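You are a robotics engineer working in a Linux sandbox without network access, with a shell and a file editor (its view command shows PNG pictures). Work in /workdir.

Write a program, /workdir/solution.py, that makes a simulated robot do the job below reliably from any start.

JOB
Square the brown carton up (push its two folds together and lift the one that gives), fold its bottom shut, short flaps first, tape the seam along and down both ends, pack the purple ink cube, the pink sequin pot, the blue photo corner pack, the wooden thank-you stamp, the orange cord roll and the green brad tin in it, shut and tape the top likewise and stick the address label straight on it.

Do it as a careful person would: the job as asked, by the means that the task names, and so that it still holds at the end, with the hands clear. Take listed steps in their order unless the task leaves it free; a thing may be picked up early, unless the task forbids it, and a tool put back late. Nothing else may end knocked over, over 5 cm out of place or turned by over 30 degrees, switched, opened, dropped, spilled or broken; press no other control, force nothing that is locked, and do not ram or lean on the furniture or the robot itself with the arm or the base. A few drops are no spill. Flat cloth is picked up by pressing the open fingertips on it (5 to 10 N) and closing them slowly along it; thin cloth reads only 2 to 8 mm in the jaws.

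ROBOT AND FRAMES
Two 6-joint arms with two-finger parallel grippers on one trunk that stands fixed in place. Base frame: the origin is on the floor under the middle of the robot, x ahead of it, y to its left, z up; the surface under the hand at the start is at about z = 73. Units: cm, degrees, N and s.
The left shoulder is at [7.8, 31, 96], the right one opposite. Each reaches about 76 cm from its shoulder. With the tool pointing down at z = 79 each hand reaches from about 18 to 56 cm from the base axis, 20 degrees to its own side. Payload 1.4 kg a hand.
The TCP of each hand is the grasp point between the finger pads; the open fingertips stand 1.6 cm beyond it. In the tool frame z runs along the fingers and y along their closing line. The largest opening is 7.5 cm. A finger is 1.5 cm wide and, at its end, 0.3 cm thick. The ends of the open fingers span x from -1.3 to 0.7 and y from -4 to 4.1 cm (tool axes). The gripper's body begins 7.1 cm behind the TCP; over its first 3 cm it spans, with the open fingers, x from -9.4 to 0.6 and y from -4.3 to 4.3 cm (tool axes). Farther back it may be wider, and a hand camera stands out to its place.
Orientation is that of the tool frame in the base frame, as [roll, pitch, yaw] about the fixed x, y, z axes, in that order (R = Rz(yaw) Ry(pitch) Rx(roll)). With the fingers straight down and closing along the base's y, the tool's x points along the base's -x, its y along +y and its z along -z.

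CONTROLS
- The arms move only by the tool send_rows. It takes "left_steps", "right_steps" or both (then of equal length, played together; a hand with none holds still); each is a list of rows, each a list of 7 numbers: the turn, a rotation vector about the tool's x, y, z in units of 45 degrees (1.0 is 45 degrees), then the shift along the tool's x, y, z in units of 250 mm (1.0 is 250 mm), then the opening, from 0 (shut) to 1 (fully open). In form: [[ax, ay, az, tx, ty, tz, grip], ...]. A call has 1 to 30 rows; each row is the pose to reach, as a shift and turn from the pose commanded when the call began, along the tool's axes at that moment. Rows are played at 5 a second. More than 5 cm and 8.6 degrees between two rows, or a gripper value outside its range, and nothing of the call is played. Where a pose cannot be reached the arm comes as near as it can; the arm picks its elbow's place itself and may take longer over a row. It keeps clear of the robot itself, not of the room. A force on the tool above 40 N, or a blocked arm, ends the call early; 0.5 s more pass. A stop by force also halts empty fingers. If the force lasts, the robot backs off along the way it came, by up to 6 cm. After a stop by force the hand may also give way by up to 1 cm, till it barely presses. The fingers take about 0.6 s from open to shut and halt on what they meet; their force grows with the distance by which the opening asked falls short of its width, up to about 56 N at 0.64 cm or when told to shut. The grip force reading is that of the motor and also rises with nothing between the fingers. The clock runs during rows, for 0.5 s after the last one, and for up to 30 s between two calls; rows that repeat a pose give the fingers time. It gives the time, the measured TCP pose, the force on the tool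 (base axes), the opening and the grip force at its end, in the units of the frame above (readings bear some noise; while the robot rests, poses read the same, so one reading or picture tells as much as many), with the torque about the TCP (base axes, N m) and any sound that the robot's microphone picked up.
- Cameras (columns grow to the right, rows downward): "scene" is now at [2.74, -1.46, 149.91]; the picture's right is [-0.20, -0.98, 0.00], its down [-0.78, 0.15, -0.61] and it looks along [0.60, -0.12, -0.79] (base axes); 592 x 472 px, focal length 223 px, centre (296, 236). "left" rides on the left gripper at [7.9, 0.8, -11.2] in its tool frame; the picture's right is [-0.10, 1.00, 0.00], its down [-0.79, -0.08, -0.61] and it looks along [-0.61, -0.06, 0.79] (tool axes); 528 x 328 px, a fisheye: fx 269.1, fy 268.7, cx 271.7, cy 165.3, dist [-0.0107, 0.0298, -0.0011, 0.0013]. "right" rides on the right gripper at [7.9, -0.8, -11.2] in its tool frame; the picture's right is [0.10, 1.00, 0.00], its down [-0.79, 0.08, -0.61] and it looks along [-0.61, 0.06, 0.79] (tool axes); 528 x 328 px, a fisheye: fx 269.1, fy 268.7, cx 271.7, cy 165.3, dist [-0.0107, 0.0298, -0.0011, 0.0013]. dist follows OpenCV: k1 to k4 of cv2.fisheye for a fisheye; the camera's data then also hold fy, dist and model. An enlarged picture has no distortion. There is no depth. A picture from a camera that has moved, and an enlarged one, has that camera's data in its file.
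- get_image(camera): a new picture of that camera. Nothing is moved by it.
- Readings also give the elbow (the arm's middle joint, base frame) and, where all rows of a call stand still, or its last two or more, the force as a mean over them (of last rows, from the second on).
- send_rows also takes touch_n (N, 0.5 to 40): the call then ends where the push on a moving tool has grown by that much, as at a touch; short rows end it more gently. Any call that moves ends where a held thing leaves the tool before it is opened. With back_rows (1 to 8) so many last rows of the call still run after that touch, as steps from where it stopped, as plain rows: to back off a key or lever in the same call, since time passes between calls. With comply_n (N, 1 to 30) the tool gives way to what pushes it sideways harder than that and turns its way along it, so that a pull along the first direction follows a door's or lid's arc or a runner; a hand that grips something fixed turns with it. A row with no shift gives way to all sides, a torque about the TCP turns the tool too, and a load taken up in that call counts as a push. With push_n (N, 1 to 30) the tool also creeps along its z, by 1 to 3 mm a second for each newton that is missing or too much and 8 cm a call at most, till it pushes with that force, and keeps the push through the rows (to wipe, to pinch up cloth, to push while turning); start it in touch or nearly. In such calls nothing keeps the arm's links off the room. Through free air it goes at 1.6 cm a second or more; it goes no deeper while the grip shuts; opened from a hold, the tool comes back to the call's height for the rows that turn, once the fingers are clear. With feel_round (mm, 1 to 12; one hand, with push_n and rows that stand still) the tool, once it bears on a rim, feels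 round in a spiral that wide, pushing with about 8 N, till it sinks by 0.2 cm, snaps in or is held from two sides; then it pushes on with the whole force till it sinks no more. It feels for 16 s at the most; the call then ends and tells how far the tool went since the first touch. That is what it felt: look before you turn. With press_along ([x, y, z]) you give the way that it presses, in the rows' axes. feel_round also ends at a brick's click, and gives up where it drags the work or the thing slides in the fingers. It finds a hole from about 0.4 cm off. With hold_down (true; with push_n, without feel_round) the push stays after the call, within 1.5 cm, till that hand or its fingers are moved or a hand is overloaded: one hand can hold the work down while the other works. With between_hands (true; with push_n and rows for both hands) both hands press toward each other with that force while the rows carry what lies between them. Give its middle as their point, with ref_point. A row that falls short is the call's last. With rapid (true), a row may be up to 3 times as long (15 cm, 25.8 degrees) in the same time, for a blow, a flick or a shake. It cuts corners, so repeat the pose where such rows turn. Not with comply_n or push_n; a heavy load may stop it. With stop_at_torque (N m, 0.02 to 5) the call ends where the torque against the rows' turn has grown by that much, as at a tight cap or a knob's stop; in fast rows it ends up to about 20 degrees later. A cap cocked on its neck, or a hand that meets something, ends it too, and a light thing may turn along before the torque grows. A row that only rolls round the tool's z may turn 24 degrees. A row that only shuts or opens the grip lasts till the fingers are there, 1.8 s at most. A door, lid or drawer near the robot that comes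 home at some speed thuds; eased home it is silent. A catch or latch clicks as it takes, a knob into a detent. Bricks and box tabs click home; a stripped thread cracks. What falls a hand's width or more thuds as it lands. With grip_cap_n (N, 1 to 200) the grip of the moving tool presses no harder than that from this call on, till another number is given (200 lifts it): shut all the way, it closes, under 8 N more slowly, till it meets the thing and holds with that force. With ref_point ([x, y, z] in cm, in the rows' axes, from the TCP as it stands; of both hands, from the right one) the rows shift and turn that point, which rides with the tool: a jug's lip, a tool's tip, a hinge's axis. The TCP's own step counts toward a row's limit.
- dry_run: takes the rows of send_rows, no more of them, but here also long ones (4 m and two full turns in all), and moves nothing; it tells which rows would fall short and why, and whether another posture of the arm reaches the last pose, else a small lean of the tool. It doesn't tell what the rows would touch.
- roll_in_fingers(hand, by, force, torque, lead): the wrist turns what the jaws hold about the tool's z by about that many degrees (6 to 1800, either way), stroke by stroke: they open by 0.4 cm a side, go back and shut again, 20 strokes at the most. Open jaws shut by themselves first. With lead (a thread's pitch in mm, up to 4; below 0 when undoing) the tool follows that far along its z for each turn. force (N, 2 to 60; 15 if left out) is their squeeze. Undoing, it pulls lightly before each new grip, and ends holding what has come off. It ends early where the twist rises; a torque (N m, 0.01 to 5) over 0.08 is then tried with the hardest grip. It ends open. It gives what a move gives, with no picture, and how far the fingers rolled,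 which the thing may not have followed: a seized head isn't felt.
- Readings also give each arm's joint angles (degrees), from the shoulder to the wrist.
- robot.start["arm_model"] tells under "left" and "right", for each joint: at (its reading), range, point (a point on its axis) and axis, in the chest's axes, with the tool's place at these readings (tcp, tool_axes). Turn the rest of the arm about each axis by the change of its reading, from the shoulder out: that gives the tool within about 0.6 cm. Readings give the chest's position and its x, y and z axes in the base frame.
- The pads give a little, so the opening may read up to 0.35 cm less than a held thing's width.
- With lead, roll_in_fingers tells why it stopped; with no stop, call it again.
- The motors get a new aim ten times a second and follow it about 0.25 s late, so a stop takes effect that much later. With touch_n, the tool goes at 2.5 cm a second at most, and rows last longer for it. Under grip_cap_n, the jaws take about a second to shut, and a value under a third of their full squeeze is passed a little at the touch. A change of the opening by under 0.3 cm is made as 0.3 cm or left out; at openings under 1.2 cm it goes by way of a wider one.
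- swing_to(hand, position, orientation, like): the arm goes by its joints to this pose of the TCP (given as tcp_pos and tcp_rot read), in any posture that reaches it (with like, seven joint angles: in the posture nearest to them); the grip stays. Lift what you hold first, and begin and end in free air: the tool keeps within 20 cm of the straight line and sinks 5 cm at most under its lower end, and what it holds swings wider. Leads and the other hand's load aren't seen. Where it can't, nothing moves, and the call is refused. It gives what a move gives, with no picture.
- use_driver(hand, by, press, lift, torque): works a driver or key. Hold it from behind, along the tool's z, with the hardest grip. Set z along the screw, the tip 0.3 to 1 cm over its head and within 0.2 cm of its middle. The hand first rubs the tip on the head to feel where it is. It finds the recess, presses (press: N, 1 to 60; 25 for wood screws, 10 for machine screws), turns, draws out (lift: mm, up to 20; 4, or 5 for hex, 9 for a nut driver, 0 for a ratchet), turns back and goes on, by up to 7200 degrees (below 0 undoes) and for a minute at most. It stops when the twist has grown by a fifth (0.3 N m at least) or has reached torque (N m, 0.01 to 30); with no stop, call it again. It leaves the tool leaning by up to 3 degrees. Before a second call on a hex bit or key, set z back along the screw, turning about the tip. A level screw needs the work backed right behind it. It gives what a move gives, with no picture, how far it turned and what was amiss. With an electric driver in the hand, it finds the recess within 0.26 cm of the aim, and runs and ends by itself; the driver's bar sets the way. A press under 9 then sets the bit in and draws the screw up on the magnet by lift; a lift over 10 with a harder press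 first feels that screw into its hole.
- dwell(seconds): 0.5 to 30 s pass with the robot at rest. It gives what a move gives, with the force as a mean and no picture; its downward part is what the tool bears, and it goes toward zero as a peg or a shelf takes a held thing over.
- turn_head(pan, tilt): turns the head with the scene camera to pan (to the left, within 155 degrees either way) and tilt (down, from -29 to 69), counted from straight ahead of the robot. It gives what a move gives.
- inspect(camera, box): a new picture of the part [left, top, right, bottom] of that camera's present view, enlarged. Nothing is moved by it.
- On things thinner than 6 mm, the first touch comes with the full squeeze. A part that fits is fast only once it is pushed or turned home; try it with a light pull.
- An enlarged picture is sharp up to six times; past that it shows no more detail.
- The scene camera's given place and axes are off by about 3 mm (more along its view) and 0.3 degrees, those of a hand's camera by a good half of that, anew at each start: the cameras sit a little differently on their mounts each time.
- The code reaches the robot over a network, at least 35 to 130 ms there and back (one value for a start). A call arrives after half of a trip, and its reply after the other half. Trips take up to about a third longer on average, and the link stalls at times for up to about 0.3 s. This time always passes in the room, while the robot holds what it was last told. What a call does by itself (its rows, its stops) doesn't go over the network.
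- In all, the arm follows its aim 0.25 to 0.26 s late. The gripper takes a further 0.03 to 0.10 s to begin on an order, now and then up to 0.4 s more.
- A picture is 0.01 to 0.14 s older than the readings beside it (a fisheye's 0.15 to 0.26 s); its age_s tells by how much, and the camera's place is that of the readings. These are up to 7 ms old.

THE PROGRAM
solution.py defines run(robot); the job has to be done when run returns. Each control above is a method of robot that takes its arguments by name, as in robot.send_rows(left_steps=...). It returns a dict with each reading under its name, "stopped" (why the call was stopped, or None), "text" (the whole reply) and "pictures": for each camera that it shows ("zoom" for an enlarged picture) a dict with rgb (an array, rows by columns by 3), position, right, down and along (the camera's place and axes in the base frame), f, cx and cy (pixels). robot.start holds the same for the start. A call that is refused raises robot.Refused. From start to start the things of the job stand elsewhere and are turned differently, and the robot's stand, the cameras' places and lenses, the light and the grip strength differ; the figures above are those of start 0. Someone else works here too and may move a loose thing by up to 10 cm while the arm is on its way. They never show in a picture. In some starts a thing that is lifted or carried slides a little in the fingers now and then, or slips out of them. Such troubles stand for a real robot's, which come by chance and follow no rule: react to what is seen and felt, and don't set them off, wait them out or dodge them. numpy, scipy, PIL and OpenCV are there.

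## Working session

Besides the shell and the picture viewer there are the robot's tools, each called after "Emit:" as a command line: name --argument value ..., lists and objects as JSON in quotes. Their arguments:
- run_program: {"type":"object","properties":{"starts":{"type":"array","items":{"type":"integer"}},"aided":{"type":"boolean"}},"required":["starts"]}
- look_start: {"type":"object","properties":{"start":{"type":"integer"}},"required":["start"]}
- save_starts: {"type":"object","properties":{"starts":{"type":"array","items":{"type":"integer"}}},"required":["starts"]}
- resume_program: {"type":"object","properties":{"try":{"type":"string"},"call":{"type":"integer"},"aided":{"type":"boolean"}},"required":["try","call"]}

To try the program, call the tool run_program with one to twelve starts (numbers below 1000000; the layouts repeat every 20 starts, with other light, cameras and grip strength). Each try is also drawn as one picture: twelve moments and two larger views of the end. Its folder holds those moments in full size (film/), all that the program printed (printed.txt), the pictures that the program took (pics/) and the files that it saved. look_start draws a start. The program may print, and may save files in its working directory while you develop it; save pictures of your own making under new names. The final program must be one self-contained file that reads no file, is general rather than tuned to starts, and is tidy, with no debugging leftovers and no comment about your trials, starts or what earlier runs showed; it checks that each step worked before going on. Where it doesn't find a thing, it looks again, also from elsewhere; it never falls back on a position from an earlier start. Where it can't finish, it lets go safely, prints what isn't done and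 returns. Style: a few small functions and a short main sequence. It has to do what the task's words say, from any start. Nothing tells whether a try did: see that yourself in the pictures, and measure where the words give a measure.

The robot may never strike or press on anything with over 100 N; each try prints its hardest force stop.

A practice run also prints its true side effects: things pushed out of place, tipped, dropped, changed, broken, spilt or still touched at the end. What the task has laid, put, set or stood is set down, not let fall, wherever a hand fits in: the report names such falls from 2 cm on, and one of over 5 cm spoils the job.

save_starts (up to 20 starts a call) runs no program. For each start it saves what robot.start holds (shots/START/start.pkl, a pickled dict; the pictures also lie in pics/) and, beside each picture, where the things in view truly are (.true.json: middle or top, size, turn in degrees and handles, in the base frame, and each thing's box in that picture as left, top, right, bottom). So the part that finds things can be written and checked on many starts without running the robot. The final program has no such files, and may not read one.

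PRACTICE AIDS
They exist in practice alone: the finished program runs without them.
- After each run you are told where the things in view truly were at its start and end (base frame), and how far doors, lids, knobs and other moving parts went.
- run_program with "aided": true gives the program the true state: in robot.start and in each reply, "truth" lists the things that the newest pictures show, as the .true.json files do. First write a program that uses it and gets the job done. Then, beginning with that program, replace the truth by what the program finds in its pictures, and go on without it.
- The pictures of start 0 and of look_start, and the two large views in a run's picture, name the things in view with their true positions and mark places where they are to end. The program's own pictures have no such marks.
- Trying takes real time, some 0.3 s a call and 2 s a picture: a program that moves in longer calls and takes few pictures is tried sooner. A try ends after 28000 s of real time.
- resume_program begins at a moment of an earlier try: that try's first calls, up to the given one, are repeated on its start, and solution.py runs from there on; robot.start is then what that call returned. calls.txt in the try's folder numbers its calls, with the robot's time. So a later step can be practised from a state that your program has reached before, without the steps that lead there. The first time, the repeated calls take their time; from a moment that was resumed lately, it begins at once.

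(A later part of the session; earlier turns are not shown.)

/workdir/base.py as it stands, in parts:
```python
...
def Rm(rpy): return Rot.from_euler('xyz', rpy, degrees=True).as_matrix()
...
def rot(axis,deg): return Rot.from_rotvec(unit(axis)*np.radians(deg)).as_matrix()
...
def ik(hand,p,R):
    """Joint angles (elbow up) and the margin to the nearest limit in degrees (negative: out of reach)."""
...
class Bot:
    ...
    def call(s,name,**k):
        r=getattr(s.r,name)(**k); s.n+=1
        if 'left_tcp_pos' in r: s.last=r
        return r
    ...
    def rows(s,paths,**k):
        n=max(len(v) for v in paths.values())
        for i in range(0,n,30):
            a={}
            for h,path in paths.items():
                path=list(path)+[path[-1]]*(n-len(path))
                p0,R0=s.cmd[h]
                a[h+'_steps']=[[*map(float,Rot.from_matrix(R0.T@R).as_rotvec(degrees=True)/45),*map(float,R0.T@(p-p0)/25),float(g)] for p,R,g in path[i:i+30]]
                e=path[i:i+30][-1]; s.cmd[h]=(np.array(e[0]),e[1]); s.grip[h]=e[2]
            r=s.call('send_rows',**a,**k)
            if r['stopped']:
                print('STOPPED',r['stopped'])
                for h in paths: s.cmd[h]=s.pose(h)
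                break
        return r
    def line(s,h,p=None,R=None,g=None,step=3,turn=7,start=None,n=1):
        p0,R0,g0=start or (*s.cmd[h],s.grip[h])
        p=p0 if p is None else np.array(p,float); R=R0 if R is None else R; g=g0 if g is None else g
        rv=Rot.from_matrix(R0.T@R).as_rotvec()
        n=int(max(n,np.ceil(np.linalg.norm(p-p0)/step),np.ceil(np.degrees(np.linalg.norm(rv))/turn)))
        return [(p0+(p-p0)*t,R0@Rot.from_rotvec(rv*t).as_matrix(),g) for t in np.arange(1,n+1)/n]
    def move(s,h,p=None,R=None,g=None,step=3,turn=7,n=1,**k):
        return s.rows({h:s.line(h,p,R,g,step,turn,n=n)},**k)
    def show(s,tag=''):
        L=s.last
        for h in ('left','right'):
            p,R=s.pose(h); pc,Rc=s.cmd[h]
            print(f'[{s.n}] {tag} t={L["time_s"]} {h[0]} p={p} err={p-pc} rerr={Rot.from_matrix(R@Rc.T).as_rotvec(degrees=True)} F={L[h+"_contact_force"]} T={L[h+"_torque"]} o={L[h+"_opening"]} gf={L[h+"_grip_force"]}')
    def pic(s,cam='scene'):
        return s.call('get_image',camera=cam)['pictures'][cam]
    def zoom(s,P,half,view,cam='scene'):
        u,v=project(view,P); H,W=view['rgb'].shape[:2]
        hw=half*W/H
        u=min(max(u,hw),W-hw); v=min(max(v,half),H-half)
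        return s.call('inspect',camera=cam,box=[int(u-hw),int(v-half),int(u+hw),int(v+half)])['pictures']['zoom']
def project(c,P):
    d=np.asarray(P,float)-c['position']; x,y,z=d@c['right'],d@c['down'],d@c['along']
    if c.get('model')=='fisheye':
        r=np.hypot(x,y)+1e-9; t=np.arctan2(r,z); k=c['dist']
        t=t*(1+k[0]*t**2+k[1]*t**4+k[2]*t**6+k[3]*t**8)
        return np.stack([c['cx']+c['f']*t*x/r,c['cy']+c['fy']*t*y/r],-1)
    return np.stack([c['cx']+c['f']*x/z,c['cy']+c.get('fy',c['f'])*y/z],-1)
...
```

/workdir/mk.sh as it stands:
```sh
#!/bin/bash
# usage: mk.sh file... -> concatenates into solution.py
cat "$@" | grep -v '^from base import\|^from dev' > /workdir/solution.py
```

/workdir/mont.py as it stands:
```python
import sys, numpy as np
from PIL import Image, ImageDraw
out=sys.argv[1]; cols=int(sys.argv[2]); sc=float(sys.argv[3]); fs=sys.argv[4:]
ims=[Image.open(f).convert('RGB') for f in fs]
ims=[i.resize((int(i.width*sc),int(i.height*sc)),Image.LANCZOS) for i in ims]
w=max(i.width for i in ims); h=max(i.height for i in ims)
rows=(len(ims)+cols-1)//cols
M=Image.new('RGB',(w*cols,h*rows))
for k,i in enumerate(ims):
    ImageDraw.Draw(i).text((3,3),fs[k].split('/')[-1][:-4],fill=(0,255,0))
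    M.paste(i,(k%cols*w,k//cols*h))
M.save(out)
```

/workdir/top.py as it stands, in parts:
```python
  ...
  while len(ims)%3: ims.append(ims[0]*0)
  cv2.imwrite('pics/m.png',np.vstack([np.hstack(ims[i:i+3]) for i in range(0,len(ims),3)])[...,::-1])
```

Emit:
run_program --starts '[8]' --aided true

```text
start 8: the program ran to its end; ended at 20 s after 27 calls; force stops 0; side effects: none; picture: runs/007_start8/film.png
truly, at the start (base frame, cm): purple ink cube middle [40.2, 24.1, 74.6], turned -94.0 degrees; brown carton inside top [46.0, -11.5, 80.8], turned -90.0 degrees; pink sequin pot middle [40.2, 16.5, 74.8], turned -89.0 degrees; blue photo corner pack middle [40.2, 8.9, 74.7], turned -93.0 degrees; wooden thank-you stamp middle [47.8, 24.1, 74.7], turned -88.0 degrees; orange cord roll middle [47.8, 16.5, 74.9], turned -92.0 degrees; green brad tin middle [47.8, 8.9, 74.5], turned -87.0 degrees; address label middle [61.4, 14.0, 80.5], turned -90.0 degrees; brown carton left bottom flap middle [42.0, -8.0, 73.8], turned to 0.0 degrees (shut 90.0, open 0.0); brown carton front bottom flap middle [41.6, -11.5, 73.2], turned to 0.0 degrees (shut 90.0, open 0.0); brown carton left wall middle [50.5, -8.0, 73.8], turned to 2.0 degrees (shut 90.0, open 0.0); brown carton back bottom flap middle [41.6, -26.5, 74.1], turned to 0.0 degrees (shut 90.0, open 0.0); supplies tray middle [44.0, 16.5, 73.5], turned -90.0 degrees; brown carton back wall middle [50.5, -26.5, 74.1], turned to 178.0 degrees (shut 90.0, open 0.0); brown carton left top flap middle [59.0, -8.0, 73.8], turned to 0.0 degrees (shut 90.0, open 0.0); brown carton front top flap middle [59.4, -11.5, 73.2], turned to 0.0 degrees (shut 90.0, open 0.0)
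truly, at the end (base frame, cm): brown carton middle [50.5, -11.5, 73.2], turned -90.0 degrees; purple ink cube middle [40.2, 24.1, 74.6], turned -94.0 degrees; brown carton inside top [46.0, -11.5, 80.8], turned -90.0 degrees; pink sequin pot middle [40.2, 16.5, 74.8], turned -89.0 degrees; blue photo corner pack middle [40.2, 8.9, 74.7], turned -93.0 degrees; wooden thank-you stamp middle [47.8, 24.1, 74.7], turned -88.0 degrees; orange cord roll middle [47.8, 16.5, 74.9], turned -92.0 degrees; green brad tin middle [47.8, 8.9, 74.5], turned -87.0 degrees; address label middle [61.4, 14.0, 80.5], turned -90.0 degrees; brown carton left bottom flap middle [42.0, -8.0, 73.8], turned to 0.0 degrees (shut 90.0, open 0.0); brown carton front bottom flap middle [41.6, -11.5, 73.2], turned to 0.0 degrees (shut 90.0, open 0.0); brown carton left wall middle [50.5, -8.0, 73.8], turned to 2.0 degrees (shut 90.0, open 0.0); supplies tray middle [44.0, 16.5, 73.5], turned -90.0 degrees; brown carton left top flap middle [59.0, -8.0, 73.8], turned to 0.0 degrees (shut 90.0, open 0.0); brown carton back bottom flap middle [41.6, -26.5, 74.1], turned to 0.0 degrees (shut 90.0, open 0.0); window handle middle [44.3, 57.9, 110.7], turned to 0.0 degrees (shut 0.0, open 90.0)
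truly, parts that move: brown carton left bottom flap turns from 90 (shut) to 0 (open) degrees: 0 at the start, 0 to 0 on the way, 0 at the end; brown carton front bottom flap turns from 90 (shut) to 0 (open) degrees: 0 at the start, 0 to 0 on the way, 0 at the end; brown carton left wall turns from 90 (shut) to 0 (open) degrees: 2 at the start, 2 to 2 on the way, 2 at the end; brown carton back bottom flap turns from 90 (shut) to 0 (open) degrees: 0 at the start, 0 to 0 on the way, 0 at the end; brown carton back wall turns from 90 (shut) to 0 (open) degrees: 178 at the start, 178 to 178 on the way, 178 at the end; brown carton left top flap turns from 90 (shut) to 0 (open) degrees: 0 at the start, 0 to 0 on the way, 0 at the end; brown carton front top flap turns from 90 (shut) to 0 (open) degrees: 0 at the start, 0 to 0 on the way, 0 at the end; window handle turns from 0 (shut) to 90 (open) degrees: 0 at the start, 0 to 0 on the way, 0 at the end
y 30.64192241802671
y 30.64192241802671
x 30.835012532811902
x 30.835012532811902
-x 20.257083013430417
-x 20.257083013430417
z -76.45515328289565
```

```bash
cd /workdir; cat > g.py <<'EOF'
from base import *
import pickle
out=pickle.load(open('runs/007_start8/g.pkl','rb')); ims=[]
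res=20
for name,g,(p,R),z in out:
    A,Z=np.meshgrid(np.arange(-14,14,1/res),np.arange(-24,4,1/res))
    if name=='y': P=np.stack([A,0*A,Z],-1)
    else: P=np.stack([0*A-2.5,A,Z],-1)
    uv=project(z,P@R.T+p).astype(np.float32)
    im=cv2.remap(z['rgb'],uv[...,0],uv[...,1],cv2.INTER_LINEAR)
    im=(255*(im/255.)**.6).astype(np.uint8)
    for k in range(-14,15,2):
        u=int((k+14)*res); cv2.line(im,(u,0),(u,10),(0,255,0)); cv2.putText(im,str(k),(u-6,22),0,.35,(0,255,0))
        for j in range(-24,5,2): cv2.circle(im,(u,int((j+24)*res)),1,(0,255,0) if k and j else (255,0,0),-1)
    for j in range(-24,5,2): cv2.putText(im,str(j),(2,int((j+24)*res)+3),0,.35,(0,255,0))
    ims.append(im)
cv2.imwrite('pics/m.png',np.vstack([np.hstack(ims[0::2]),np.hstack(ims[1::2])])[...,::-1])
EOF
python3 g.py
```

```text
(no output)
```

View /workdir/pics/m.png

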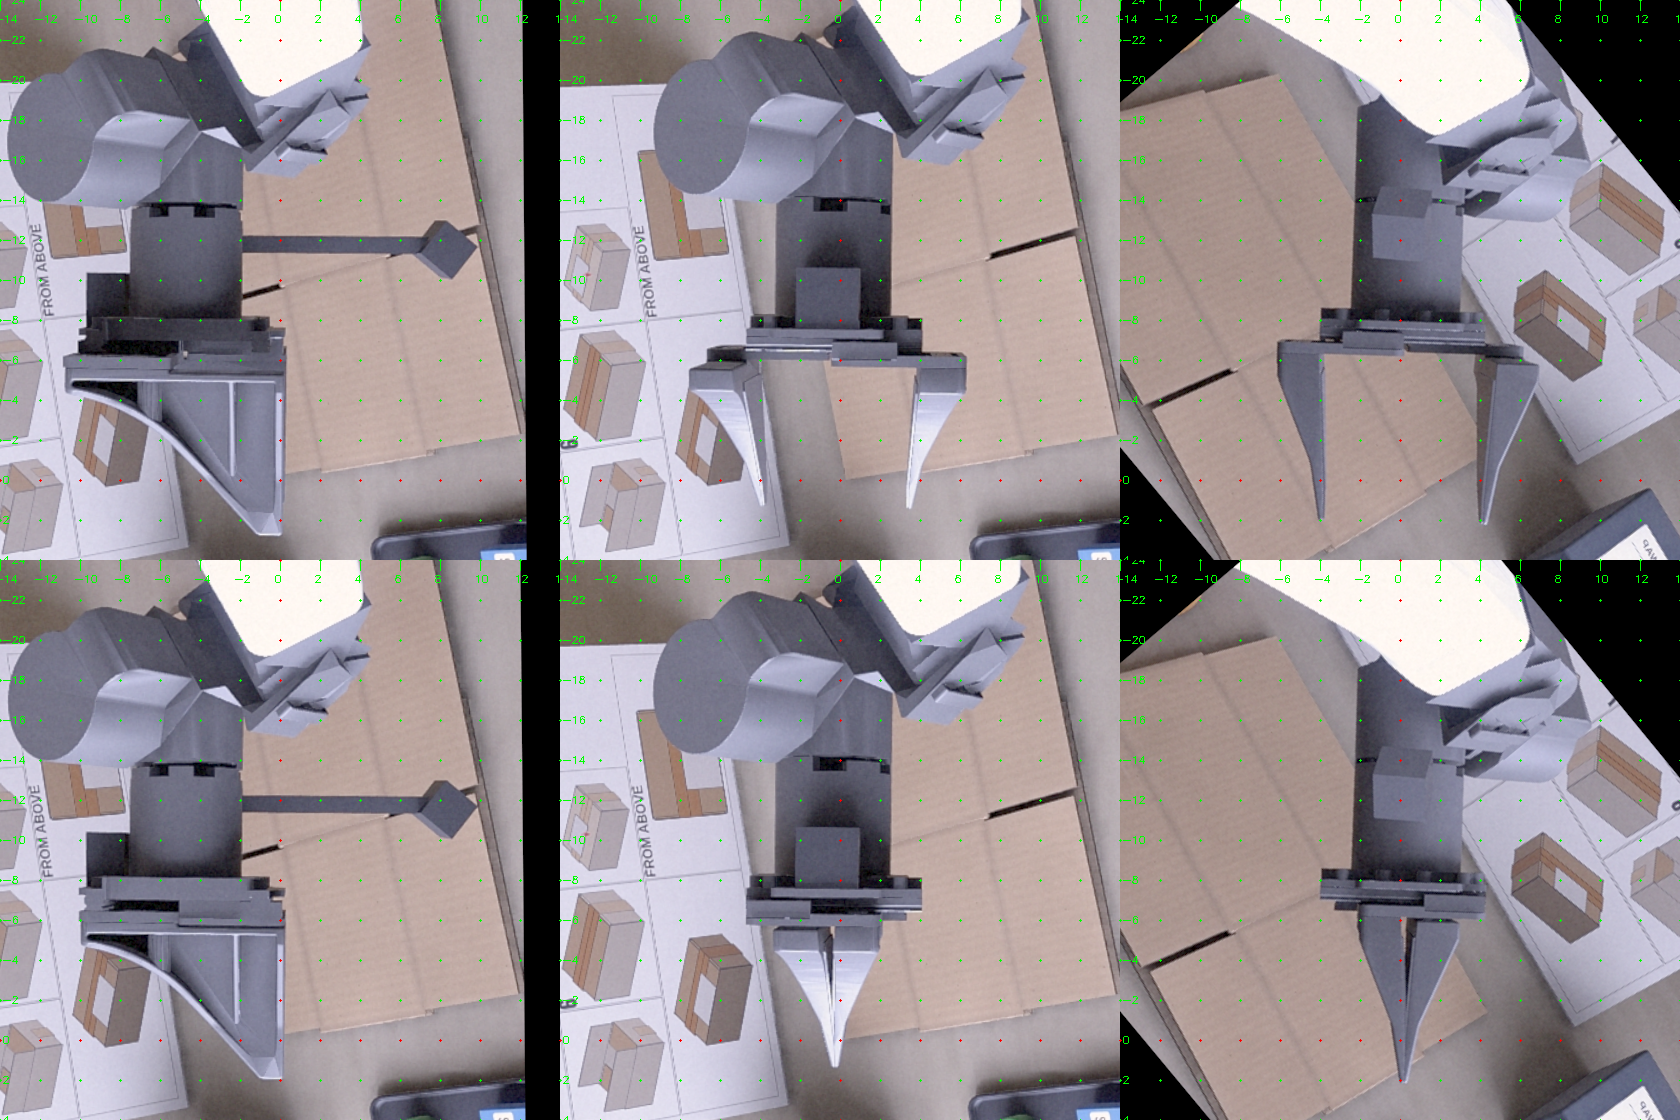

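```bash
cd /workdir; cat > dev.py <<'EOF'
from base import *
DOWN=Rm([180,0,180])
def truth(b,r=None):
    return {t['name']:t for t in ((r or b.last).get('truth') or [])}
def state(b,tag='',r=None):
    T=truth(b,r); s=[]
    for k,t in T.items():
        if 'carton' in k:
            n=''.join(w[0] for w in k.split()[2:]) or 'C'
            if n=='i': s.append(f"in{t['top']},{t['yaw']}")
            elif 'now' in t: s.append(f"{n}={t['now']:.0f}")
            else: s.append(f"C{t['centre']} yaw{t['yaw']} tilt{t['tilt']}")
        elif 'gun' in k or 'tape' in k: s.append(f"{k}{t.get('centre')} yaw{t.get('yaw')} tilt{t.get('tilt')}")
    print(f'[{b.n}]',tag,' '.join(s))
def snap(b,P,half=70,tag=''):
    if getattr(b,'view',None) is None: b.view=b.pic()
    z=b.zoom(P,half*b.view['f']/250,b.view); state(b,tag); return z
EOF
cat > e4.py <<'EOF'
from dev import *
def run(robot):
    b=Bot(robot)
    b.pic(); state(b)
    X=50.5; yl=-0.5; yr=-37.5
    RL=rot((1,0,0),-35)@DOWN; RR=rot((1,0,0),30)@DOWN
    print(RL[:,2],RR[:,2])
    tip=np.array([-.3,0,1.6])
    pl=np.array([X,yl+1,73.3])-RL@tip; pr=np.array([X-3,yr-1.0,73.3])-RR@tip
    b.rows({'left':b.line('left',pl+[0,0,8],RL,0),'right':b.line('right',pr+[0,0,8],RR,0)})
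    b.rows({'left':b.line('left',pl,step=2),'right':b.line('right',pr,step=2)}); b.show('down')
    for i in range(3):
        b.rows({'left':b.line('left',pl-[0,0,.2*(i+1)]),'right':b.line('right',pr-[0,0,.2*(i+1)])}); b.show('down')
    snap(b,[X,-19,78],80)
    b.rows({'left':b.line('left',pl+[0,-.7,-.2]),'right':b.line('right',pr+[0,1.2,-.2],step=.5)}); b.show('push'); state(b)
    c=np.array([X-3,-22.5,73.0])
    for a0,a1 in ((0,10),(10,30),(30,60),(60,90),(90,110)):
        path=[]
        for a in np.linspace(a0,a1,6)[1:]:
            R=rot((1,0,0),30-a/4)@DOWN
            path.append((c+14.6*np.array([0,-np.cos(np.radians(a)),np.sin(np.radians(a))])-R@tip,R,0))
        b.rows({'right':path}); b.show(f'a{a1}'); snap(b,[X,-19,78],80)
    b.move('right',b.cmd['right'][0]+[0,-12,3],step=1); snap(b,[X,-19,78],80)
    b.call('dwell',seconds=5); snap(b,[X,-19,78],80)
EOF
./mk.sh base.py dev.py e4.py
```

```text
(no output)
```

Emit:
run_program --starts '[8]' --aided true

```text
start 8: the program ran to its end; ended at 25 s after 23 calls; force stops 0; side effects: swap carton is still touched; swap label feed is still touched; picture: runs/008_start8/film.png
truly, at the start (base frame, cm): purple ink cube middle [40.2, 24.1, 74.6], turned -94.0 degrees; brown carton inside top [46.0, -11.5, 80.8], turned -90.0 degrees; pink sequin pot middle [40.2, 16.5, 74.8], turned -89.0 degrees; blue photo corner pack middle [40.2, 8.9, 74.7], turned -93.0 degrees; wooden thank-you stamp middle [47.8, 24.1, 74.7], turned -88.0 degrees; orange cord roll middle [47.8, 16.5, 74.9], turned -92.0 degrees; green brad tin middle [47.8, 8.9, 74.5], turned -87.0 degrees; address label middle [61.4, 14.0, 80.5], turned -90.0 degrees; brown carton left bottom flap middle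 [42.0, -8.0, 73.8], turned to 0.0 degrees (shut 90.0, open 0.0); brown carton front bottom flap middle [41.6, -11.5, 73.2], turned to 0.0 degrees (shut 90.0, open 0.0); brown carton left wall middle [50.5, -8.0, 73.8], turned to 2.0 degrees (shut 90.0, open 0.0); brown carton back bottom flap middle [41.6, -26.5, 74.1], turned to 0.0 degrees (shut 90.0, open 0.0); supplies tray middle [44.0, 16.5, 73.5], turned -90.0 degrees; brown carton back wall middle [50.5, -26.5, 74.1], turned to 178.0 degrees (shut 90.0, open 0.0); brown carton left top flap middle [59.0, -8.0, 73.8], turned to 0.0 degrees (shut 90.0, open 0.0); brown carton front top flap middle [59.4, -11.5, 73.2], turned to 0.0 degrees (shut 90.0, open 0.0)
truly, at the end (base frame, cm): brown carton middle [50.8, -11.1, 73.3], turned -91.0 degrees; purple ink cube middle [40.2, 24.1, 74.6], turned -94.0 degrees; brown carton inside top [46.3, -11.1, 81.0], turned -91.0 degrees; pink sequin pot middle [40.2, 16.5, 74.8], turned -89.0 degrees; blue photo corner pack middle [40.2, 8.9, 74.7], turned -93.0 degrees; wooden thank-you stamp middle [47.8, 24.1, 74.7], turned -88.0 degrees; orange cord roll middle [47.8, 16.5, 74.9], turned -92.0 degrees; green brad tin middle [47.8, 8.9, 74.5], turned -87.0 degrees; address label middle [61.4, 14.0, 80.5], turned -90.0 degrees; brown carton left wall middle [50.8, -7.6, 74.0], turned to 2.0 degrees (shut 90.0, open 0.0); brown carton left bottom flap middle [42.3, -7.4, 74.0], turned to 0.0 degrees (shut 90.0, open 0.0); brown carton left top flap middle [59.3, -7.8, 74.0], turned to 0.0 degrees (shut 90.0, open 0.0); brown carton front bottom flap middle [41.9, -10.9, 73.3], turned to -0.0 degrees (shut 90.0, open 0.0); brown carton front top flap middle [59.6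, -11.3, 73.3], turned to -0.0 degrees (shut 90.0, open 0.0); supplies tray middle [44.0, 16.5, 73.5], turned -90.0 degrees; brown carton back wall middle [50.5, -26.1, 74.1], turned to 178.0 degrees (shut 90.0, open 0.0)
truly, parts that move: brown carton left bottom flap turns from 90 (shut) to 0 (open) degrees: 0 at the start, 0 to 0 on the way, 0 at the end; brown carton front bottom flap turns from 90 (shut) to 0 (open) degrees: 0 at the start, 0 to 0 on the way, -0 at the end; brown carton left wall turns from 90 (shut) to 0 (open) degrees: 2 at the start, 2 to 2 on the way, 2 at the end; brown carton back bottom flap turns from 90 (shut) to 0 (open) degrees: 0 at the start, 0 to 0 on the way, 0 at the end; brown carton back wall turns from 90 (shut) to 0 (open) degrees: 178 at the start, 178 to 178 on the way, 178 at the end; brown carton left top flap turns from 90 (shut) to 0 (open) degrees: 0 at the start, 0 to 0 on the way, 0 at the end; brown carton front top flap turns from 90 (shut) to 0 (open) degrees: 0 at the start, 0 to 0 on the way, -0 at the end
8.12  75.3 ] err=[-0.11 -0.02  0.81] rerr=[ 1.1 -0.2 -0.1] F=[-0.2, -4.1, 10.7] T=[-0.34, -0.7, -0.26] o=0.0 gf=39.6
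[9]  C[50.7, -11.2, 73.4] yaw-91.0 tilt1 in[46.2, -11.3, 81.1],-91.0 lw=2 lbf=0 teal tape gun[51.9, -48.3, 76.2] yaw9.0 tilt9 bw=178 ltf=0 bbf=0 fbf=0
[10] a10 t=9.7 l p=[50.11  1.12 75.04] err=[-0.09  0.4   0.63] rerr=[-0.2  0.4 -0.7] F=[2.1, 6.1, 10.2] T=[0.13, -0.07, -0.11] o=0.0 gf=39.0
[10] a10 t=9.7 r p=[ 47.17 -37.62  76.76] err=[-0.03 -0.   -0.19] rerr=[0.4 0.  0.1] F=[-0.7, 0.4, -0.7] T=[-0.02, -0.05, 0.05] o=0.0 gf=39.2
[11]  C[50.8, -11.1, 73.3] yaw-91.0 tilt1 in[46.3, -11.1, 81.0],-91.0 lw=2 lbf=0 bw=178 ltf=0 bbf=0 teal tape gun[52.0, -48.7, 75.9] yaw9.0 tilt0 fbf=0
[12] a30 t=11.4 l p=[50.11  1.11 75.04] err=[-0.09  0.39  0.63] rerr=[-0.2  0.4 -0.6] F=[1.5, 6.9, 10.2] T=[0.06, 0.08, -0.13] o=0.0 gf=39.7
[12] a30 t=11.4 r p=[ 47.16 -35.76  81.67] err=[-0.04 -0.   -0.11] rerr=[0.1 0.1 0.2] F=[-2.0, 1.2, -0.4] T=[-0.01, 0.0, 0.03] o=0.0 gf=39.8
[13]  C[50.8, -11.1, 73.3] yaw-91.0 tilt1 in[46.3, -11.1, 81.0],-91.0 lw=2 lbf=0 bw=178 ltf=0 bbf=0 fbf=-0 ftf=-0
[14] a60 t=13.0 l p=[50.11  1.12 75.04] err=[-0.09  0.4   0.63] rerr=[-0.1  0.4 -0.6] F=[1.1, 6.5, 9.8] T=[0.1, 0.09, -0.24] o=0.0 gf=39.2
[14] a60 t=13.0 r p=[ 47.28 -30.23  87.04] err=[ 0.08 -0.02 -0.15] rerr=[ 0.1 -0.1  0.1] F=[1.9, 0.3, -0.1] T=[-0.05, 0.02, -0.01] o=0.0 gf=39.1
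[15]  C[50.8, -11.1, 73.3] yaw-91.0 tilt1 in[46.3, -11.1, 81.0],-91.0 lw=2 lbf=0 ltf=0 bw=178 fbf=-0 bbf=0 ftf=-0
[16] a90 t=14.7 l p=[50.11  1.12 75.04] err=[-0.09  0.4   0.63] rerr=[-0.1  0.4 -0.6] F=[1.0, 5.9, 10.3] T=[0.14, 0.05, -0.19] o=0.0 gf=39.4
[16] a90 t=14.7 r p=[ 47.27 -22.77  89.19] err=[ 0.07 -0.06  0.  ] rerr=[ 0.2 -0.1  0.5] F=[2.1, 0.9, 0.3] T=[0.01, 0.01, 0.03] o=0.0 gf=38.8
[17]  C[50.8, -11.1, 73.3] yaw-91.0 tilt1 in[46.3, -11.1, 81.0],-91.0 lw=2 lbf=0 ltf=0 fbf=-0 ftf=-0 bw=178 bbf=0
[18] a110 t=16.3 l p=[50.11  1.12 75.04] err=[-0.09  0.4   0.63] rerr=[-0.1  0.4 -0.6] F=[1.3, 5.6, 10.1] T=[0.14, 0.03, -0.13] o=0.0 gf=39.6
[18] a110 t=16.3 r p=[ 47.21 -17.45  88.42] err=[0.01 0.13 0.1 ] rerr=[ 0.3 -0.1  0.3] F=[2.5, -0.4, 0.5] T=[0.0, 0.03, 0.01] o=0.0 gf=39.2
[19]  C[50.8, -11.1, 73.3] yaw-91.0 tilt1 in[46.3, -11.1, 81.0],-91.0 lw=2 lbf=0 ltf=0 fbf=-0 ftf=-0 bw=178
[21]  C[50.8, -11.1, 73.3] yaw-91.0 tilt1 in[46.3, -11.1, 81.0],-91.0 lw=2 lbf=0 ltf=0 fbf=-0 ftf=-0 bw=178
[23]  C[50.8, -11.1, 73.3] yaw-91.0 tilt1 in[46.3, -11.1, 81.0],-91.0 lw=2 lbf=0 ltf=0 fbf=-0 ftf=-0 bw=178
```

```bash
cd /workdir; head -c 2600 runs/008_start8/printed.txt; python3 mont.py pics/m.png 2 1 $(ls runs/008_start8/pics/*zoom.png | head -2)
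```

```text
[1]  in[46.0, -11.5, 80.8],-90.0 lbf=0 fbf=0 lw=2 bbf=0 bw=178 ltf=0 ftf=0
[ 0.   -0.57 -0.82] [ 0.    0.5  -0.87]
[3] down t=4.5 l p=[50.29  1.36 75.08] err=[ 0.09 -0.06  0.47] rerr=[-0.1 -0.2 -0.5] F=[0.3, 0.3, 5.6] T=[0.19, -0.14, -0.11] o=0.0 gf=39.4
[3] down t=4.5 r p=[ 47.17 -39.09  75.59] err=[-0.03  0.21  0.9 ] rerr=[ 0.9 -0.  -0.2] F=[-1.9, 0.5, 9.8] T=[-0.33, -0.47, -0.07] o=0.0 gf=38.3
[4] down t=5.3 l p=[50.27  1.33 75.04] err=[ 0.07 -0.09  0.63] rerr=[-0.2 -0.1 -0.5] F=[-3.5, 2.7, 6.1] T=[0.25, -0.17, -0.12] o=0.0 gf=39.6
[4] down t=5.3 r p=[ 47.23 -38.98  75.56] err=[0.03 0.32 1.07] rerr=[ 1.3 -0.  -0.3] F=[-2.6, 0.3, 11.0] T=[-0.37, -0.6, -0.07] o=0.0 gf=39.3
[5] down t=6.1 l p=[50.22  1.3  74.98] err=[ 0.02 -0.12  0.77] rerr=[-0.6 -0.2 -0.8] F=[0.4, 1.9, 8.0] T=[0.37, -0.19, -0.19] o=0.0 gf=39.0
[5] down t=6.1 r p=[ 47.24 -38.9   75.54] err=[0.04 0.4  1.25] rerr=[ 1.8  -0.11 -0.4 ] F=[1.5, -1.9, 14.6] T=[-0.51, -0.75, -0.09] o=0.0 gf=39.6
[6] down t=6.8 l p=[50.2   1.29 74.94] err=[ 0.   -0.13  0.93] rerr=[-0.7  -0.19 -0.9 ] F=[-1.2, 2.6, 10.6] T=[0.47, -0.24, -0.23] o=0.0 gf=39.6
[6] down t=6.8 r p=[ 47.24 -38.89  75.5 ] err=[0.04 0.41 1.41] rerr=[ 1.9  -0.11 -0.5 ] F=[-2.1, -1.3, 14.6] T=[-0.49, -0.82, -0.13] o=0.0 gf=38.7
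[8]  in[46.0, -11.5, 80.8],-90.0 lw=2 teal tape gun[51.9, -48.3, 76.2] yaw9.0 tilt9 lbf=0 bw=178 ltf=0 bbf=0 fbf=0 ftf=0
[9] push t=8.2 l p=[50.12  1.11 75.03] err=[-0.08  0.39  0.62] rerr=[-0.2  0.4 -0.7] F=[0.8, 6.0, 9.5] T=[0.12, 0.03, -0.15] o=0.0 gf=39.2
[9] push t=8.2 r p=[ 47.09 -38.12  75.3 ] err=[-0.11 -0.02  0.81] rerr=[ 1.1 -0.2 -0.1] F=[-0.2, -4.1, 10.7] T=[-0.34, -0.7, -0.26] o=0.0 gf=39.6
[9]  C[50.7, -11.2, 73.4] yaw-91.0 tilt1 in[46.2, -11.3, 81.1],-91.0 lw=2 lbf=0 teal tape gun[51.9, -48.3, 76.2] yaw9.0 tilt9 bw=178 ltf=0 bbf=0 fbf=0
[10] a10 t=9.7 l p=[50.11  1.12 75.04] err=[-0.09  0.4   0.63] rerr=[-0.2  0.4 -0.7] F=[2.1, 6.1, 10.2] T=[0.13, -0.07, -0.11] o=0.0 gf=39.0
[10] a10 t=9.7 r p=[ 47.17 -37.62  76.76] err=[-0.03 -0.   -0.19] rerr=[0.4 0.  0.1] F=[-0.7, 0.4, -0.7] T=[-0.02, -0.05, 0.05] o=0.0 gf=39.2
[11]  C[50.8, -11.1, 73.3] yaw-91.0 tilt1 in[46.3, -11.1, 81.0],-91.0 lw=2 lbf=0 bw=178 ltf=0 bbf=0 teal tape gun[52.0, -48.7, 75.9] yaw9.0 tilt0 fbf=0
[12] a30 t=11.4 l p=[50.11  1.11 75.04] err=[-0.09  0.39  0.63] rerr=[-0.2  0.4 -0.6] F=[1.5, 6.9, 10.2] T=[0.06, 0.08, -0.13] o=0.0 gf=39.7
[12] a30 t=11.4 r p=[ 47.16 -35.76  81.67] err=[-0.04 -0.   -0.11] rerr=[0.1 0.1 0.2] F=[-2.0, 1.2, -0.4] T=[-0.01, 0.0, 0.03] o=0.0 gf=39.8
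[13]  C[50.8, -11.1, 73.3] yaw-91.0 tilt1 in[46.3, -11.1, 81.0],-
```

View /workdir/pics/m.png

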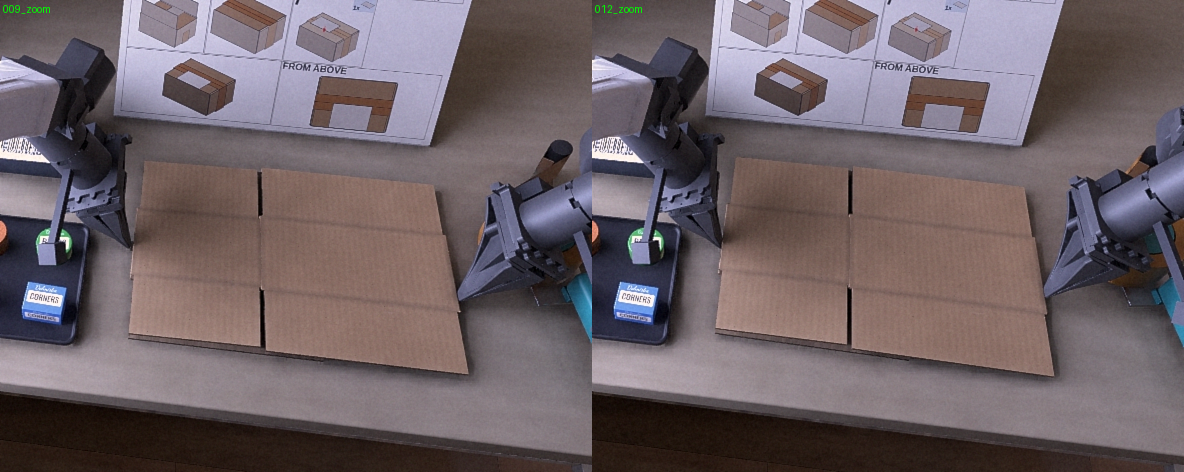

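```bash
cd /workdir; cat > e4.py <<'EOF'
from dev import *
def run(robot):
    b=Bot(robot)
    b.pic(); state(b)
    t=truth(b)['brown carton inside']; C=rot((0,0,1),t['yaw']+90); O=np.array(t['top'])+C@[4.5,0,0]; O[2]=73
    W=lambda *p: O+C@np.array(p,float)
    RL=C@rot((1,0,0),-35)@DOWN; RR=C@rot((1,0,0),35)@DOWN
    tip=np.array([-.3,0,1.6])
    pl=W(-1,12.2,.3)-RL@tip; pr=W(-1,-27.4,.3)-RR@tip
    b.rows({'left':b.line('left',pl+[0,0,8],RL,0),'right':b.line('right',pr+[0,0,8],RR,0)})
    b.rows({'left':b.line('left',pl,step=2),'right':b.line('right',pr,step=2)}); b.show('down')
    for i in range(3):
        b.rows({'left':b.line('left',pl-[0,0,.2*(i+1)]),'right':b.line('right',pr-[0,0,.2*(i+1)])}); b.show('down')
    V=W(0,-7,5)
    snap(b,V,80)
    b.rows({'left':b.line('left',pl+C@[0,-1,-.2]),'right':b.line('right',pr+C@[0,2,-.1],step=.5)}); b.show('push'); state(b)
    for a0,a1 in ((0,10),(10,30),(30,60),(60,90),(90,110)):
        path=[]
        for a in np.linspace(a0,a1,6)[1:]:
            R=C@rot((1,0,0),35-a/4)@DOWN
            path.append((W(-1,-11-14.4*np.cos(np.radians(a)),14.4*np.sin(np.radians(a)))-R@tip,R,0))
        b.rows({'right':path}); b.show(f'a{a1}'); snap(b,V,80)
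    b.move('right',b.cmd['right'][0]+[0,-12,3],step=1); snap(b,V,80)
    b.call('dwell',seconds=5); snap(b,V,80)
EOF
./mk.sh base.py dev.py e4.py
```

```text
(no output)
```

Emit:
run_program --starts '[2]' --aided true

```text
start 2: the program ran to its end; ended at 24 s after 23 calls; force stops 0; side effects: none; picture: runs/009_start2/film.png
truly, at the start (base frame, cm): purple ink cube middle [50.5, 7.2, 74.6], turned 68.0 degrees; brown carton inside top [49.8, -14.4, 80.8], turned -98.0 degrees; pink sequin pot middle [52.9, 14.4, 74.8], turned 73.0 degrees; blue photo corner pack middle [55.3, 21.6, 74.7], turned 69.0 degrees; wooden thank-you stamp middle [43.3, 9.6, 74.7], turned 74.0 degrees; orange cord roll middle [45.7, 16.8, 74.9], turned 70.0 degrees; green brad tin middle [48.1, 24.0, 74.5], turned 75.0 degrees; address label middle [69.0, 6.4, 80.5], turned -96.0 degrees; supplies tray middle [49.3, 15.6, 73.5], turned 72.0 degrees; brown carton left bottom flap middle [46.3, -10.3, 73.8], turned to 0.0 degrees (shut 90.0, open 0.0); brown carton front bottom flap middle [45.5, -13.7, 73.2], turned to 0.0 degrees (shut 90.0, open 0.0); window handle middle [49.4, 47.9, 110.7], turned to 0.0 degrees (shut 0.0, open 90.0); brown carton back bottom flap middle [43.3, -28.6, 74.1], turned to 0.0 degrees (shut 90.0, open 0.0); brown carton left wall middle [54.8, -11.5, 73.8], turned to 2.0 degrees (shut 90.0, open 0.0); label feeder middle [71.6, 6.1, 76.7], turned -96.0 degrees; brown carton back wall middle [52.1, -29.8, 74.1], turned to 178.0 degrees (shut 90.0, open 0.0)
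truly, at the end (base frame, cm): brown carton middle [54.3, -15.0, 73.2], turned -98.0 degrees; purple ink cube middle [50.5, 7.2, 74.6], turned 68.0 degrees; brown carton inside top [49.8, -14.4, 80.8], turned -98.0 degrees; pink sequin pot middle [52.9, 14.4, 74.8], turned 73.0 degrees; blue photo corner pack middle [55.3, 21.6, 74.7], turned 69.0 degrees; wooden thank-you stamp middle [43.3, 9.6, 74.7], turned 74.0 degrees; orange cord roll middle [45.7, 16.8, 74.9], turned 70.0 degrees; green brad tin middle [48.1, 24.0, 74.5], turned 75.0 degrees; address label middle [69.0, 6.4, 80.5], turned -96.0 degrees; supplies tray middle [49.3, 15.6, 73.5], turned 72.0 degrees; brown carton left bottom flap middle [46.3, -10.3, 73.8], turned to 0.0 degrees (shut 90.0, open 0.0); brown carton left wall middle [54.8, -11.5, 73.8], turned to 2.0 degrees (shut 90.0, open 0.0); brown carton front bottom flap middle [45.5, -13.7, 73.2], turned to 0.0 degrees (shut 90.0, open 0.0); brown carton left top flap middle [63.2, -12.7, 73.8], turned to 0.0 degrees (shut 90.0, open 0.0); label feeder middle [71.6, 6.1, 76.7], turned -96.0 degrees; brown carton front top flap middle [63.0, -16.3, 73.2], turned to 0.0 degrees (shut 90.0, open 0.0)
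truly, parts that move: brown carton left bottom flap turns from 90 (shut) to 0 (open) degrees: 0 at the start, 0 to 0 on the way, 0 at the end; brown carton front bottom flap turns from 90 (shut) to 0 (open) degrees: 0 at the start, 0 to 0 on the way, 0 at the end; window handle turns from 0 (shut) to 90 (open) degrees: 0 at the start, 0 to 0 on the way, 0 at the end; brown carton back bottom flap turns from 90 (shut) to 0 (open) degrees: 0 at the start, 0 to 0 on the way, 0 at the end; brown carton left wall turns from 90 (shut) to 0 (open) degrees: 2 at the start, 2 to 2 on the way, 2 at the end; brown carton back wall turns from 90 (shut) to 0 (open) degrees: 178 at the start, 178 to 178 on the way, 178 at the end; brown carton left top flap turns from 90 (shut) to 0 (open) degrees: 0 at the start, 0 to 0 on the way, 0 at the end; brown carton front top flap turns from 90 (shut) to 0 (open) degrees: 0 at the start, 0 to 0 on the way, 0 at the end
rerr=[ 8.52 -1.15  1.9 ] F=[-2.5, 0.6, -0.2] T=[0.01, -0.01, -0.01] o=0.0 gf=43.1
[9] push t=7.7 r p=[ 39.45 -30.08  81.93] err=[-9.86 10.83  7.42] rerr=[-14.04   1.33   3.56] F=[1.7, 0.2, -1.1] T=[0.01, 0.01, 0.07] o=0.0 gf=42.9
[9]  C[54.3, -15.0, 73.2] yaw-98.0 tilt0 in[49.8, -14.4, 80.8],-98.0 bbf=0 lbf=0 bw=178 lw=2 fbf=0 ltf=0
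[10] a10 t=9.2 l p=[50.26  2.97 77.34] err=[-4.4   5.82  2.93] rerr=[ 8.52 -1.15  1.9 ] F=[-2.7, 2.1, 0.2] T=[0.0, -0.02, -0.01] o=0.0 gf=43.1
[10] a10 t=9.2 r p=[ 39.55 -29.12  84.05] err=[-9.79 11.51  7.2 ] rerr=[-13.4    0.74   3.6 ] F=[0.5, -0.9, -0.9] T=[0.02, -0.01, -0.02] o=0.0 gf=43.0
[11]  C[54.3, -15.0, 73.2] yaw-98.0 tilt0 in[49.8, -14.4, 80.8],-98.0 bbf=0 lbf=0 lw=2 bw=178 fbf=0 ltf=0
[12] a30 t=10.8 l p=[50.26  2.97 77.33] err=[-4.4   5.82  2.92] rerr=[ 8.52 -1.15  1.9 ] F=[-2.0, 0.6, 1.2] T=[-0.01, -0.05, -0.03] o=0.0 gf=43.2
[12] a30 t=10.8 r p=[ 39.84 -26.12  88.26] err=[-9.76 12.7   6.64] rerr=[-13.59   0.89   3.41] F=[0.5, -0.9, -0.2] T=[-0.01, -0.04, 0.0] o=0.0 gf=43.0
[13]  C[54.3, -15.0, 73.2] yaw-98.0 tilt0 in[49.8, -14.4, 80.8],-98.0 lbf=0 bbf=0 lw=2 fbf=0 bw=178 ltf=0
[14] a60 t=12.4 l p=[50.26  2.96 77.33] err=[-4.4   5.81  2.92] rerr=[ 8.52 -1.15  1.9 ] F=[-1.6, 0.3, -0.2] T=[-0.01, -0.01, -0.03] o=0.0 gf=43.4
[14] a60 t=12.4 r p=[ 40.33 -19.65  92.37] err=[-10.03  13.76   5.4 ] rerr=[-13.59   0.85   3.71] F=[0.2, -0.9, -0.4] T=[0.0, 0.03, 0.02] o=0.0 gf=43.3
[15]  C[54.3, -15.0, 73.2] yaw-98.0 tilt0 in[49.8, -14.4, 80.8],-98.0 lbf=0 lw=2 fbf=0 bbf=0 ltf=0
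[16] a90 t=14.0 l p=[50.27  2.97 77.34] err=[-4.39  5.82  2.93] rerr=[ 8.51 -1.25  1.91] F=[-0.9, -0.2, 0.3] T=[0.0, -0.03, -0.01] o=0.0 gf=43.0
[16] a90 t=14.0 r p=[ 40.97 -11.91  92.56] err=[-10.42  14.17   3.6 ] rerr=[-13.49   0.86   3.51] F=[-3.1, -0.5, -1.0] T=[0.02, -0.02, 0.01] o=0.0 gf=42.7
[17]  C[54.3, -15.0, 73.2] yaw-98.0 tilt0 in[49.8, -14.4, 80.8],-98.0 lbf=0 lw=2 fbf=0 ltf=0 ftf=0
[18] a110 t=15.6 l p=[50.26  2.96 77.32] err=[-4.4   5.81  2.91] rerr=[ 8.52 -1.15  1.9 ] F=[-2.1, 0.3, 0.2] T=[-0.04, -0.01, 0.02] o=0.0 gf=43.2
[18] a110 t=15.6 r p=[41.39 -7.22 90.52] err=[-10.7   13.85   2.4 ] rerr=[-13.51   0.65   3.59] F=[-2.5, -1.7, -1.4] T=[0.01, 0.01, 0.05] o=0.0 gf=42.5
[19]  C[54.3, -15.0, 73.2] yaw-98.0 tilt0 in[49.8, -14.4, 80.8],-98.0 lbf=0 lw=2 fbf=0 ltf=0 ftf=0
[21]  in[49.8, -14.4, 80.8],-98.0 lbf=0 lw=2 fbf=0 ltf=0 ftf=0 bbf=0
[23]  C[54.3, -15.0, 73.2] yaw-98.0 tilt0 in[49.8, -14.4, 80.8],-98.0 lbf=0 lw=2 fbf=0 ltf=0 ftf=0
```

```bash
cd /workdir; head -c 1000 runs/009_start2/printed.txt; python3 - <<'EOF'
from dev import *
C=rot((0,0,1),-8); O=np.array([54.3,-15,73]);W=lambda *p: O+C@np.array(p,float)
RL=C@rot((1,0,0),-35)@DOWN; RR=C@rot((1,0,0),35)@DOWN
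tip=np.array([-.3,0,1.6])
pl=W(-1,12.2,.3)-RL@tip; pr=W(-1,-27.4,.3)-RR@tip
for d in (0,8): print(ik('left',pl+[0,0,d],RL),ik('right',pr+[0,0,d],RR))
# reach of down-pointing hands
for h,y in (('left',-5),('left',-15),('left',-25),('right',-20),('right',-40)):
  for z in (75,84,92,100):
    s=''
    for pitch in (0,20,40,60):
      ok=[x for x in range(10,75) if ik(h,[x,y,z],rot((0,0,1),np.degrees(np.arctan2(y-(30 if h=='left' else -30),x-6)))@rot((0,1,0),-pitch)@DOWN)[1]>2]
      s+=f' p{pitch}:{ok[0] if ok else None}-{ok[-1] if ok else None}'
    print(h,y,z,s)
EOF
```

```text
[1]  in[49.8, -14.4, 80.8],-98.0 lbf=0 fbf=0 bbf=0 lw=2 bw=178
[3] down t=3.8 l p=[50.38  3.89 77.87] err=[-4.41  5.75  3.26] rerr=[ 8.66 -0.84  2.28] F=[0.0, 0.7, -0.1] T=[-0.01, 0.02, 0.02] o=0.0 gf=42.9
[3] down t=3.8 r p=[ 39.46 -31.78  82.65] err=[-9.57 11.11  8.04] rerr=[-14.06   1.19   3.04] F=[-1.7, 0.4, 0.8] T=[0.0, 0.03, 0.03] o=0.0 gf=42.5
[4] down t=4.6 l p=[50.28  3.98 77.48] err=[-4.51  5.84  3.07] rerr=[ 8.8  -0.55  2.26] F=[1.0, -0.3, 0.3] T=[0.01, 0.02, 0.01] o=0.0 gf=43.4
[4] down t=4.6 r p=[ 39.42 -31.86  82.48] err=[-9.61 11.03  8.07] rerr=[-14.06   1.19   3.04] F=[-1.3, -0.4, 0.9] T=[0.0, 0.03, -0.02] o=0.0 gf=43.4
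[5] down t=5.3 l p=[50.23  4.03 77.31] err=[-4.56  5.89  3.1 ] rerr=[ 8.91 -0.47  2.25] F=[1.2, -0.6, 0.2] T=[0.01, -0.02, -0.01] o=0.0 gf=43.1
[5] down t=5.3 r p=[ 39.4  -31.87  82.33] err=[-9.63 11.02  8.12] rerr=[-14.06   1.19   3.04] F=[0.2, 1.6, 0.9] T=[-0.01, -0.05, -0.03] o=0.0 gf=43.5
[6] down t=6.1 l p=[50.11  4.1  76.96] err=[-4.68  5.96  2.95](None, -99) (array([-26.43,  82.52,  30.31,  79.65,  57.03, -22.14]), np.float64(8.348438293310835))
(None, -99) (None, -99)
left -5 75  p0:10-40 p20:10-51 p40:10-61 p60:10-68
left -5 84  p0:10-38 p20:10-50 p40:10-60 p60:10-69
left -5 92  p0:10-32 p20:10-46 p40:10-58 p60:10-67
left -5 100  p0:None-None p20:10-40 p40:10-53 p60:10-64
left -15 75  p0:10-25 p20:10-41 p40:10-53 p60:10-62
left -15 84  p0:10-21 p20:10-39 p40:10-52 p60:10-62
left -15 92  p0:None-None p20:10-35 p40:10-49 p60:10-60
left -15 100  p0:None-None p20:10-26 p40:10-44 p60:10-57
left -25 75  p0:None-None p20:10-23 p40:10-41 p60:10-52
left -25 84  p0:None-None p20:10-17 p40:10-40 p60:10-52
left -25 92  p0:None-None p20:None-None p40:10-36 p60:10-50
left -25 100  p0:None-None p20:None-None p40:10-27 p60:10-46
right -20 75  p0:10-54 p20:18-62 p40:28-70 p60:38-74
right -20 84  p0:10-52 p20:10-61 p40:13-70 p60:34-74
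right -20 92  p0:10-48 p20:10-58 p40:10-67 p60:21-74
right -20 100  p0:11-38 p20:10-54 p40:10-64 p60:13-73
right -40 75  p0:10-54 p20:18-62 p40:28-70 p60:38-74
right -40 84  p0:10-52 p20:10-61 p40:13-70 p60:34-74
right -40 92  p0:10-48 p20:10-58 p40:10-67 p60:21-74
right -40 100  p0:11-38 p20:10-54 p40:10-64 p60:13-73
```

```bash
cd /workdir; python3 - <<'EOF'
s=open('base.py').read()
s=s.replace("""        n=max(len(v) for v in paths.values())
        for i in range(0,n,30):""","""        n=max(len(v) for v in paths.values())
        for h,path in paths.items():
            m=[ik(h,p,R) for p,R,g in path]; j=int(np.argmin([x[1] for x in m]))
            if m[j][1]<1: print(f'[{s.n}] REACH',h,j,len(path),path[j][0],m[j])
        for i in range(0,n,30):""")
open('base.py','w').write(s)
EOF
cat >> dev.py <<'EOF'
TIP=np.array([-.3,0,1.6])
def natural(h,p,pitch,side=0,roll=0):
    """tool leaning forward by pitch in the arm's plane, sideways (to the left) by side, rolled about its z."""
    az=np.degrees(np.arctan2(p[1]-(30 if h=='left' else -30),p[0]-6))
    return rot((0,0,1),az)@rot((0,1,0),-pitch)@rot((1,0,0),side)@DOWN@rot((0,0,1),roll)
def carton_frame(b):
    t=truth(b)['brown carton inside']; C=rot((0,0,1),t['yaw']+90); O=np.array(t['top'])+C@[4.5,0,0]; O[2]=73
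    return C,(lambda *p: O+C@np.array(p,float))
EOF
cat > e4.py <<'EOF'
from dev import *
def run(robot):
    b=Bot(robot)
    b.pic(); state(b)
    C,W=carton_frame(b)
    RL=C@rot((1,0,0),-40)@rot((0,1,0),-25)@DOWN; RR=C@rot((1,0,0),35)@DOWN
    tip=TIP
    pl=W(-1,12.2,.3)-RL@tip; pr=W(-1,-27.4,.3)-RR@tip
    b.rows({'left':b.line('left',pl+[0,0,8],RL,0),'right':b.line('right',pr+[0,0,8],RR,0)})
    b.rows({'left':b.line('left',pl,step=2),'right':b.line('right',pr,step=2)}); b.show('down')
    for i in range(3):
        b.rows({'left':b.line('left',pl-[0,0,.2*(i+1)]),'right':b.line('right',pr-[0,0,.2*(i+1)])}); b.show('down')
    V=W(0,-7,5)
    snap(b,V,80)
    b.rows({'left':b.line('left',pl+C@[0,-1,-.2]),'right':b.line('right',pr+C@[0,2,-.1],step=.5)}); b.show('push'); state(b)
    for a0,a1 in ((0,10),(10,30),(30,60),(60,90),(90,110)):
        path=[]
        for a in np.linspace(a0,a1,6)[1:]:
            R=C@rot((1,0,0),35-a/4)@DOWN
            path.append((W(-1,-11-14.4*np.cos(np.radians(a)),14.4*np.sin(np.radians(a)))-R@tip,R,0))
        b.rows({'right':path}); b.show(f'a{a1}'); snap(b,V,80)
    b.move('right',b.cmd['right'][0]+[0,-12,3],step=1); snap(b,V,80)
    b.call('dwell',seconds=5); snap(b,V,80)
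EOF
./mk.sh base.py dev.py e4.py;  python3 - <<'EOF'
from dev import *
C=rot((0,0,1),-16); O=np.array([41.7,-12.7,73]);W=lambda *p: O+C@np.array(p,float)
RL=C@rot((1,0,0),-40)@rot((0,1,0),-25)@DOWN; RR=C@rot((1,0,0),35)@DOWN
pl=W(-1,12.2,.3)-RL@TIP; pr=W(-1,-27.4,.3)-RR@TIP
for d in (0,8): print(ik('left',pl+[0,0,d],RL),ik('right',pr+[0,0,d],RR))
EOF
```

```text
(array([ 26.03,  49.2 , 107.14, -13.05,  60.  ,  29.42]), np.float64(57.9986010573198)) (array([-35.23,  43.94, 110.68,  38.36,  57.21, -23.06]), np.float64(49.64169534254705))
(array([ 26.03,  36.69, 106.3 ,   0.3 ,  60.  ,  29.42]), np.float64(57.9986010573198)) (array([-35.23,  31.88, 108.3 ,  52.81,  57.21, -23.06]), np.float64(35.19407062956853))
```

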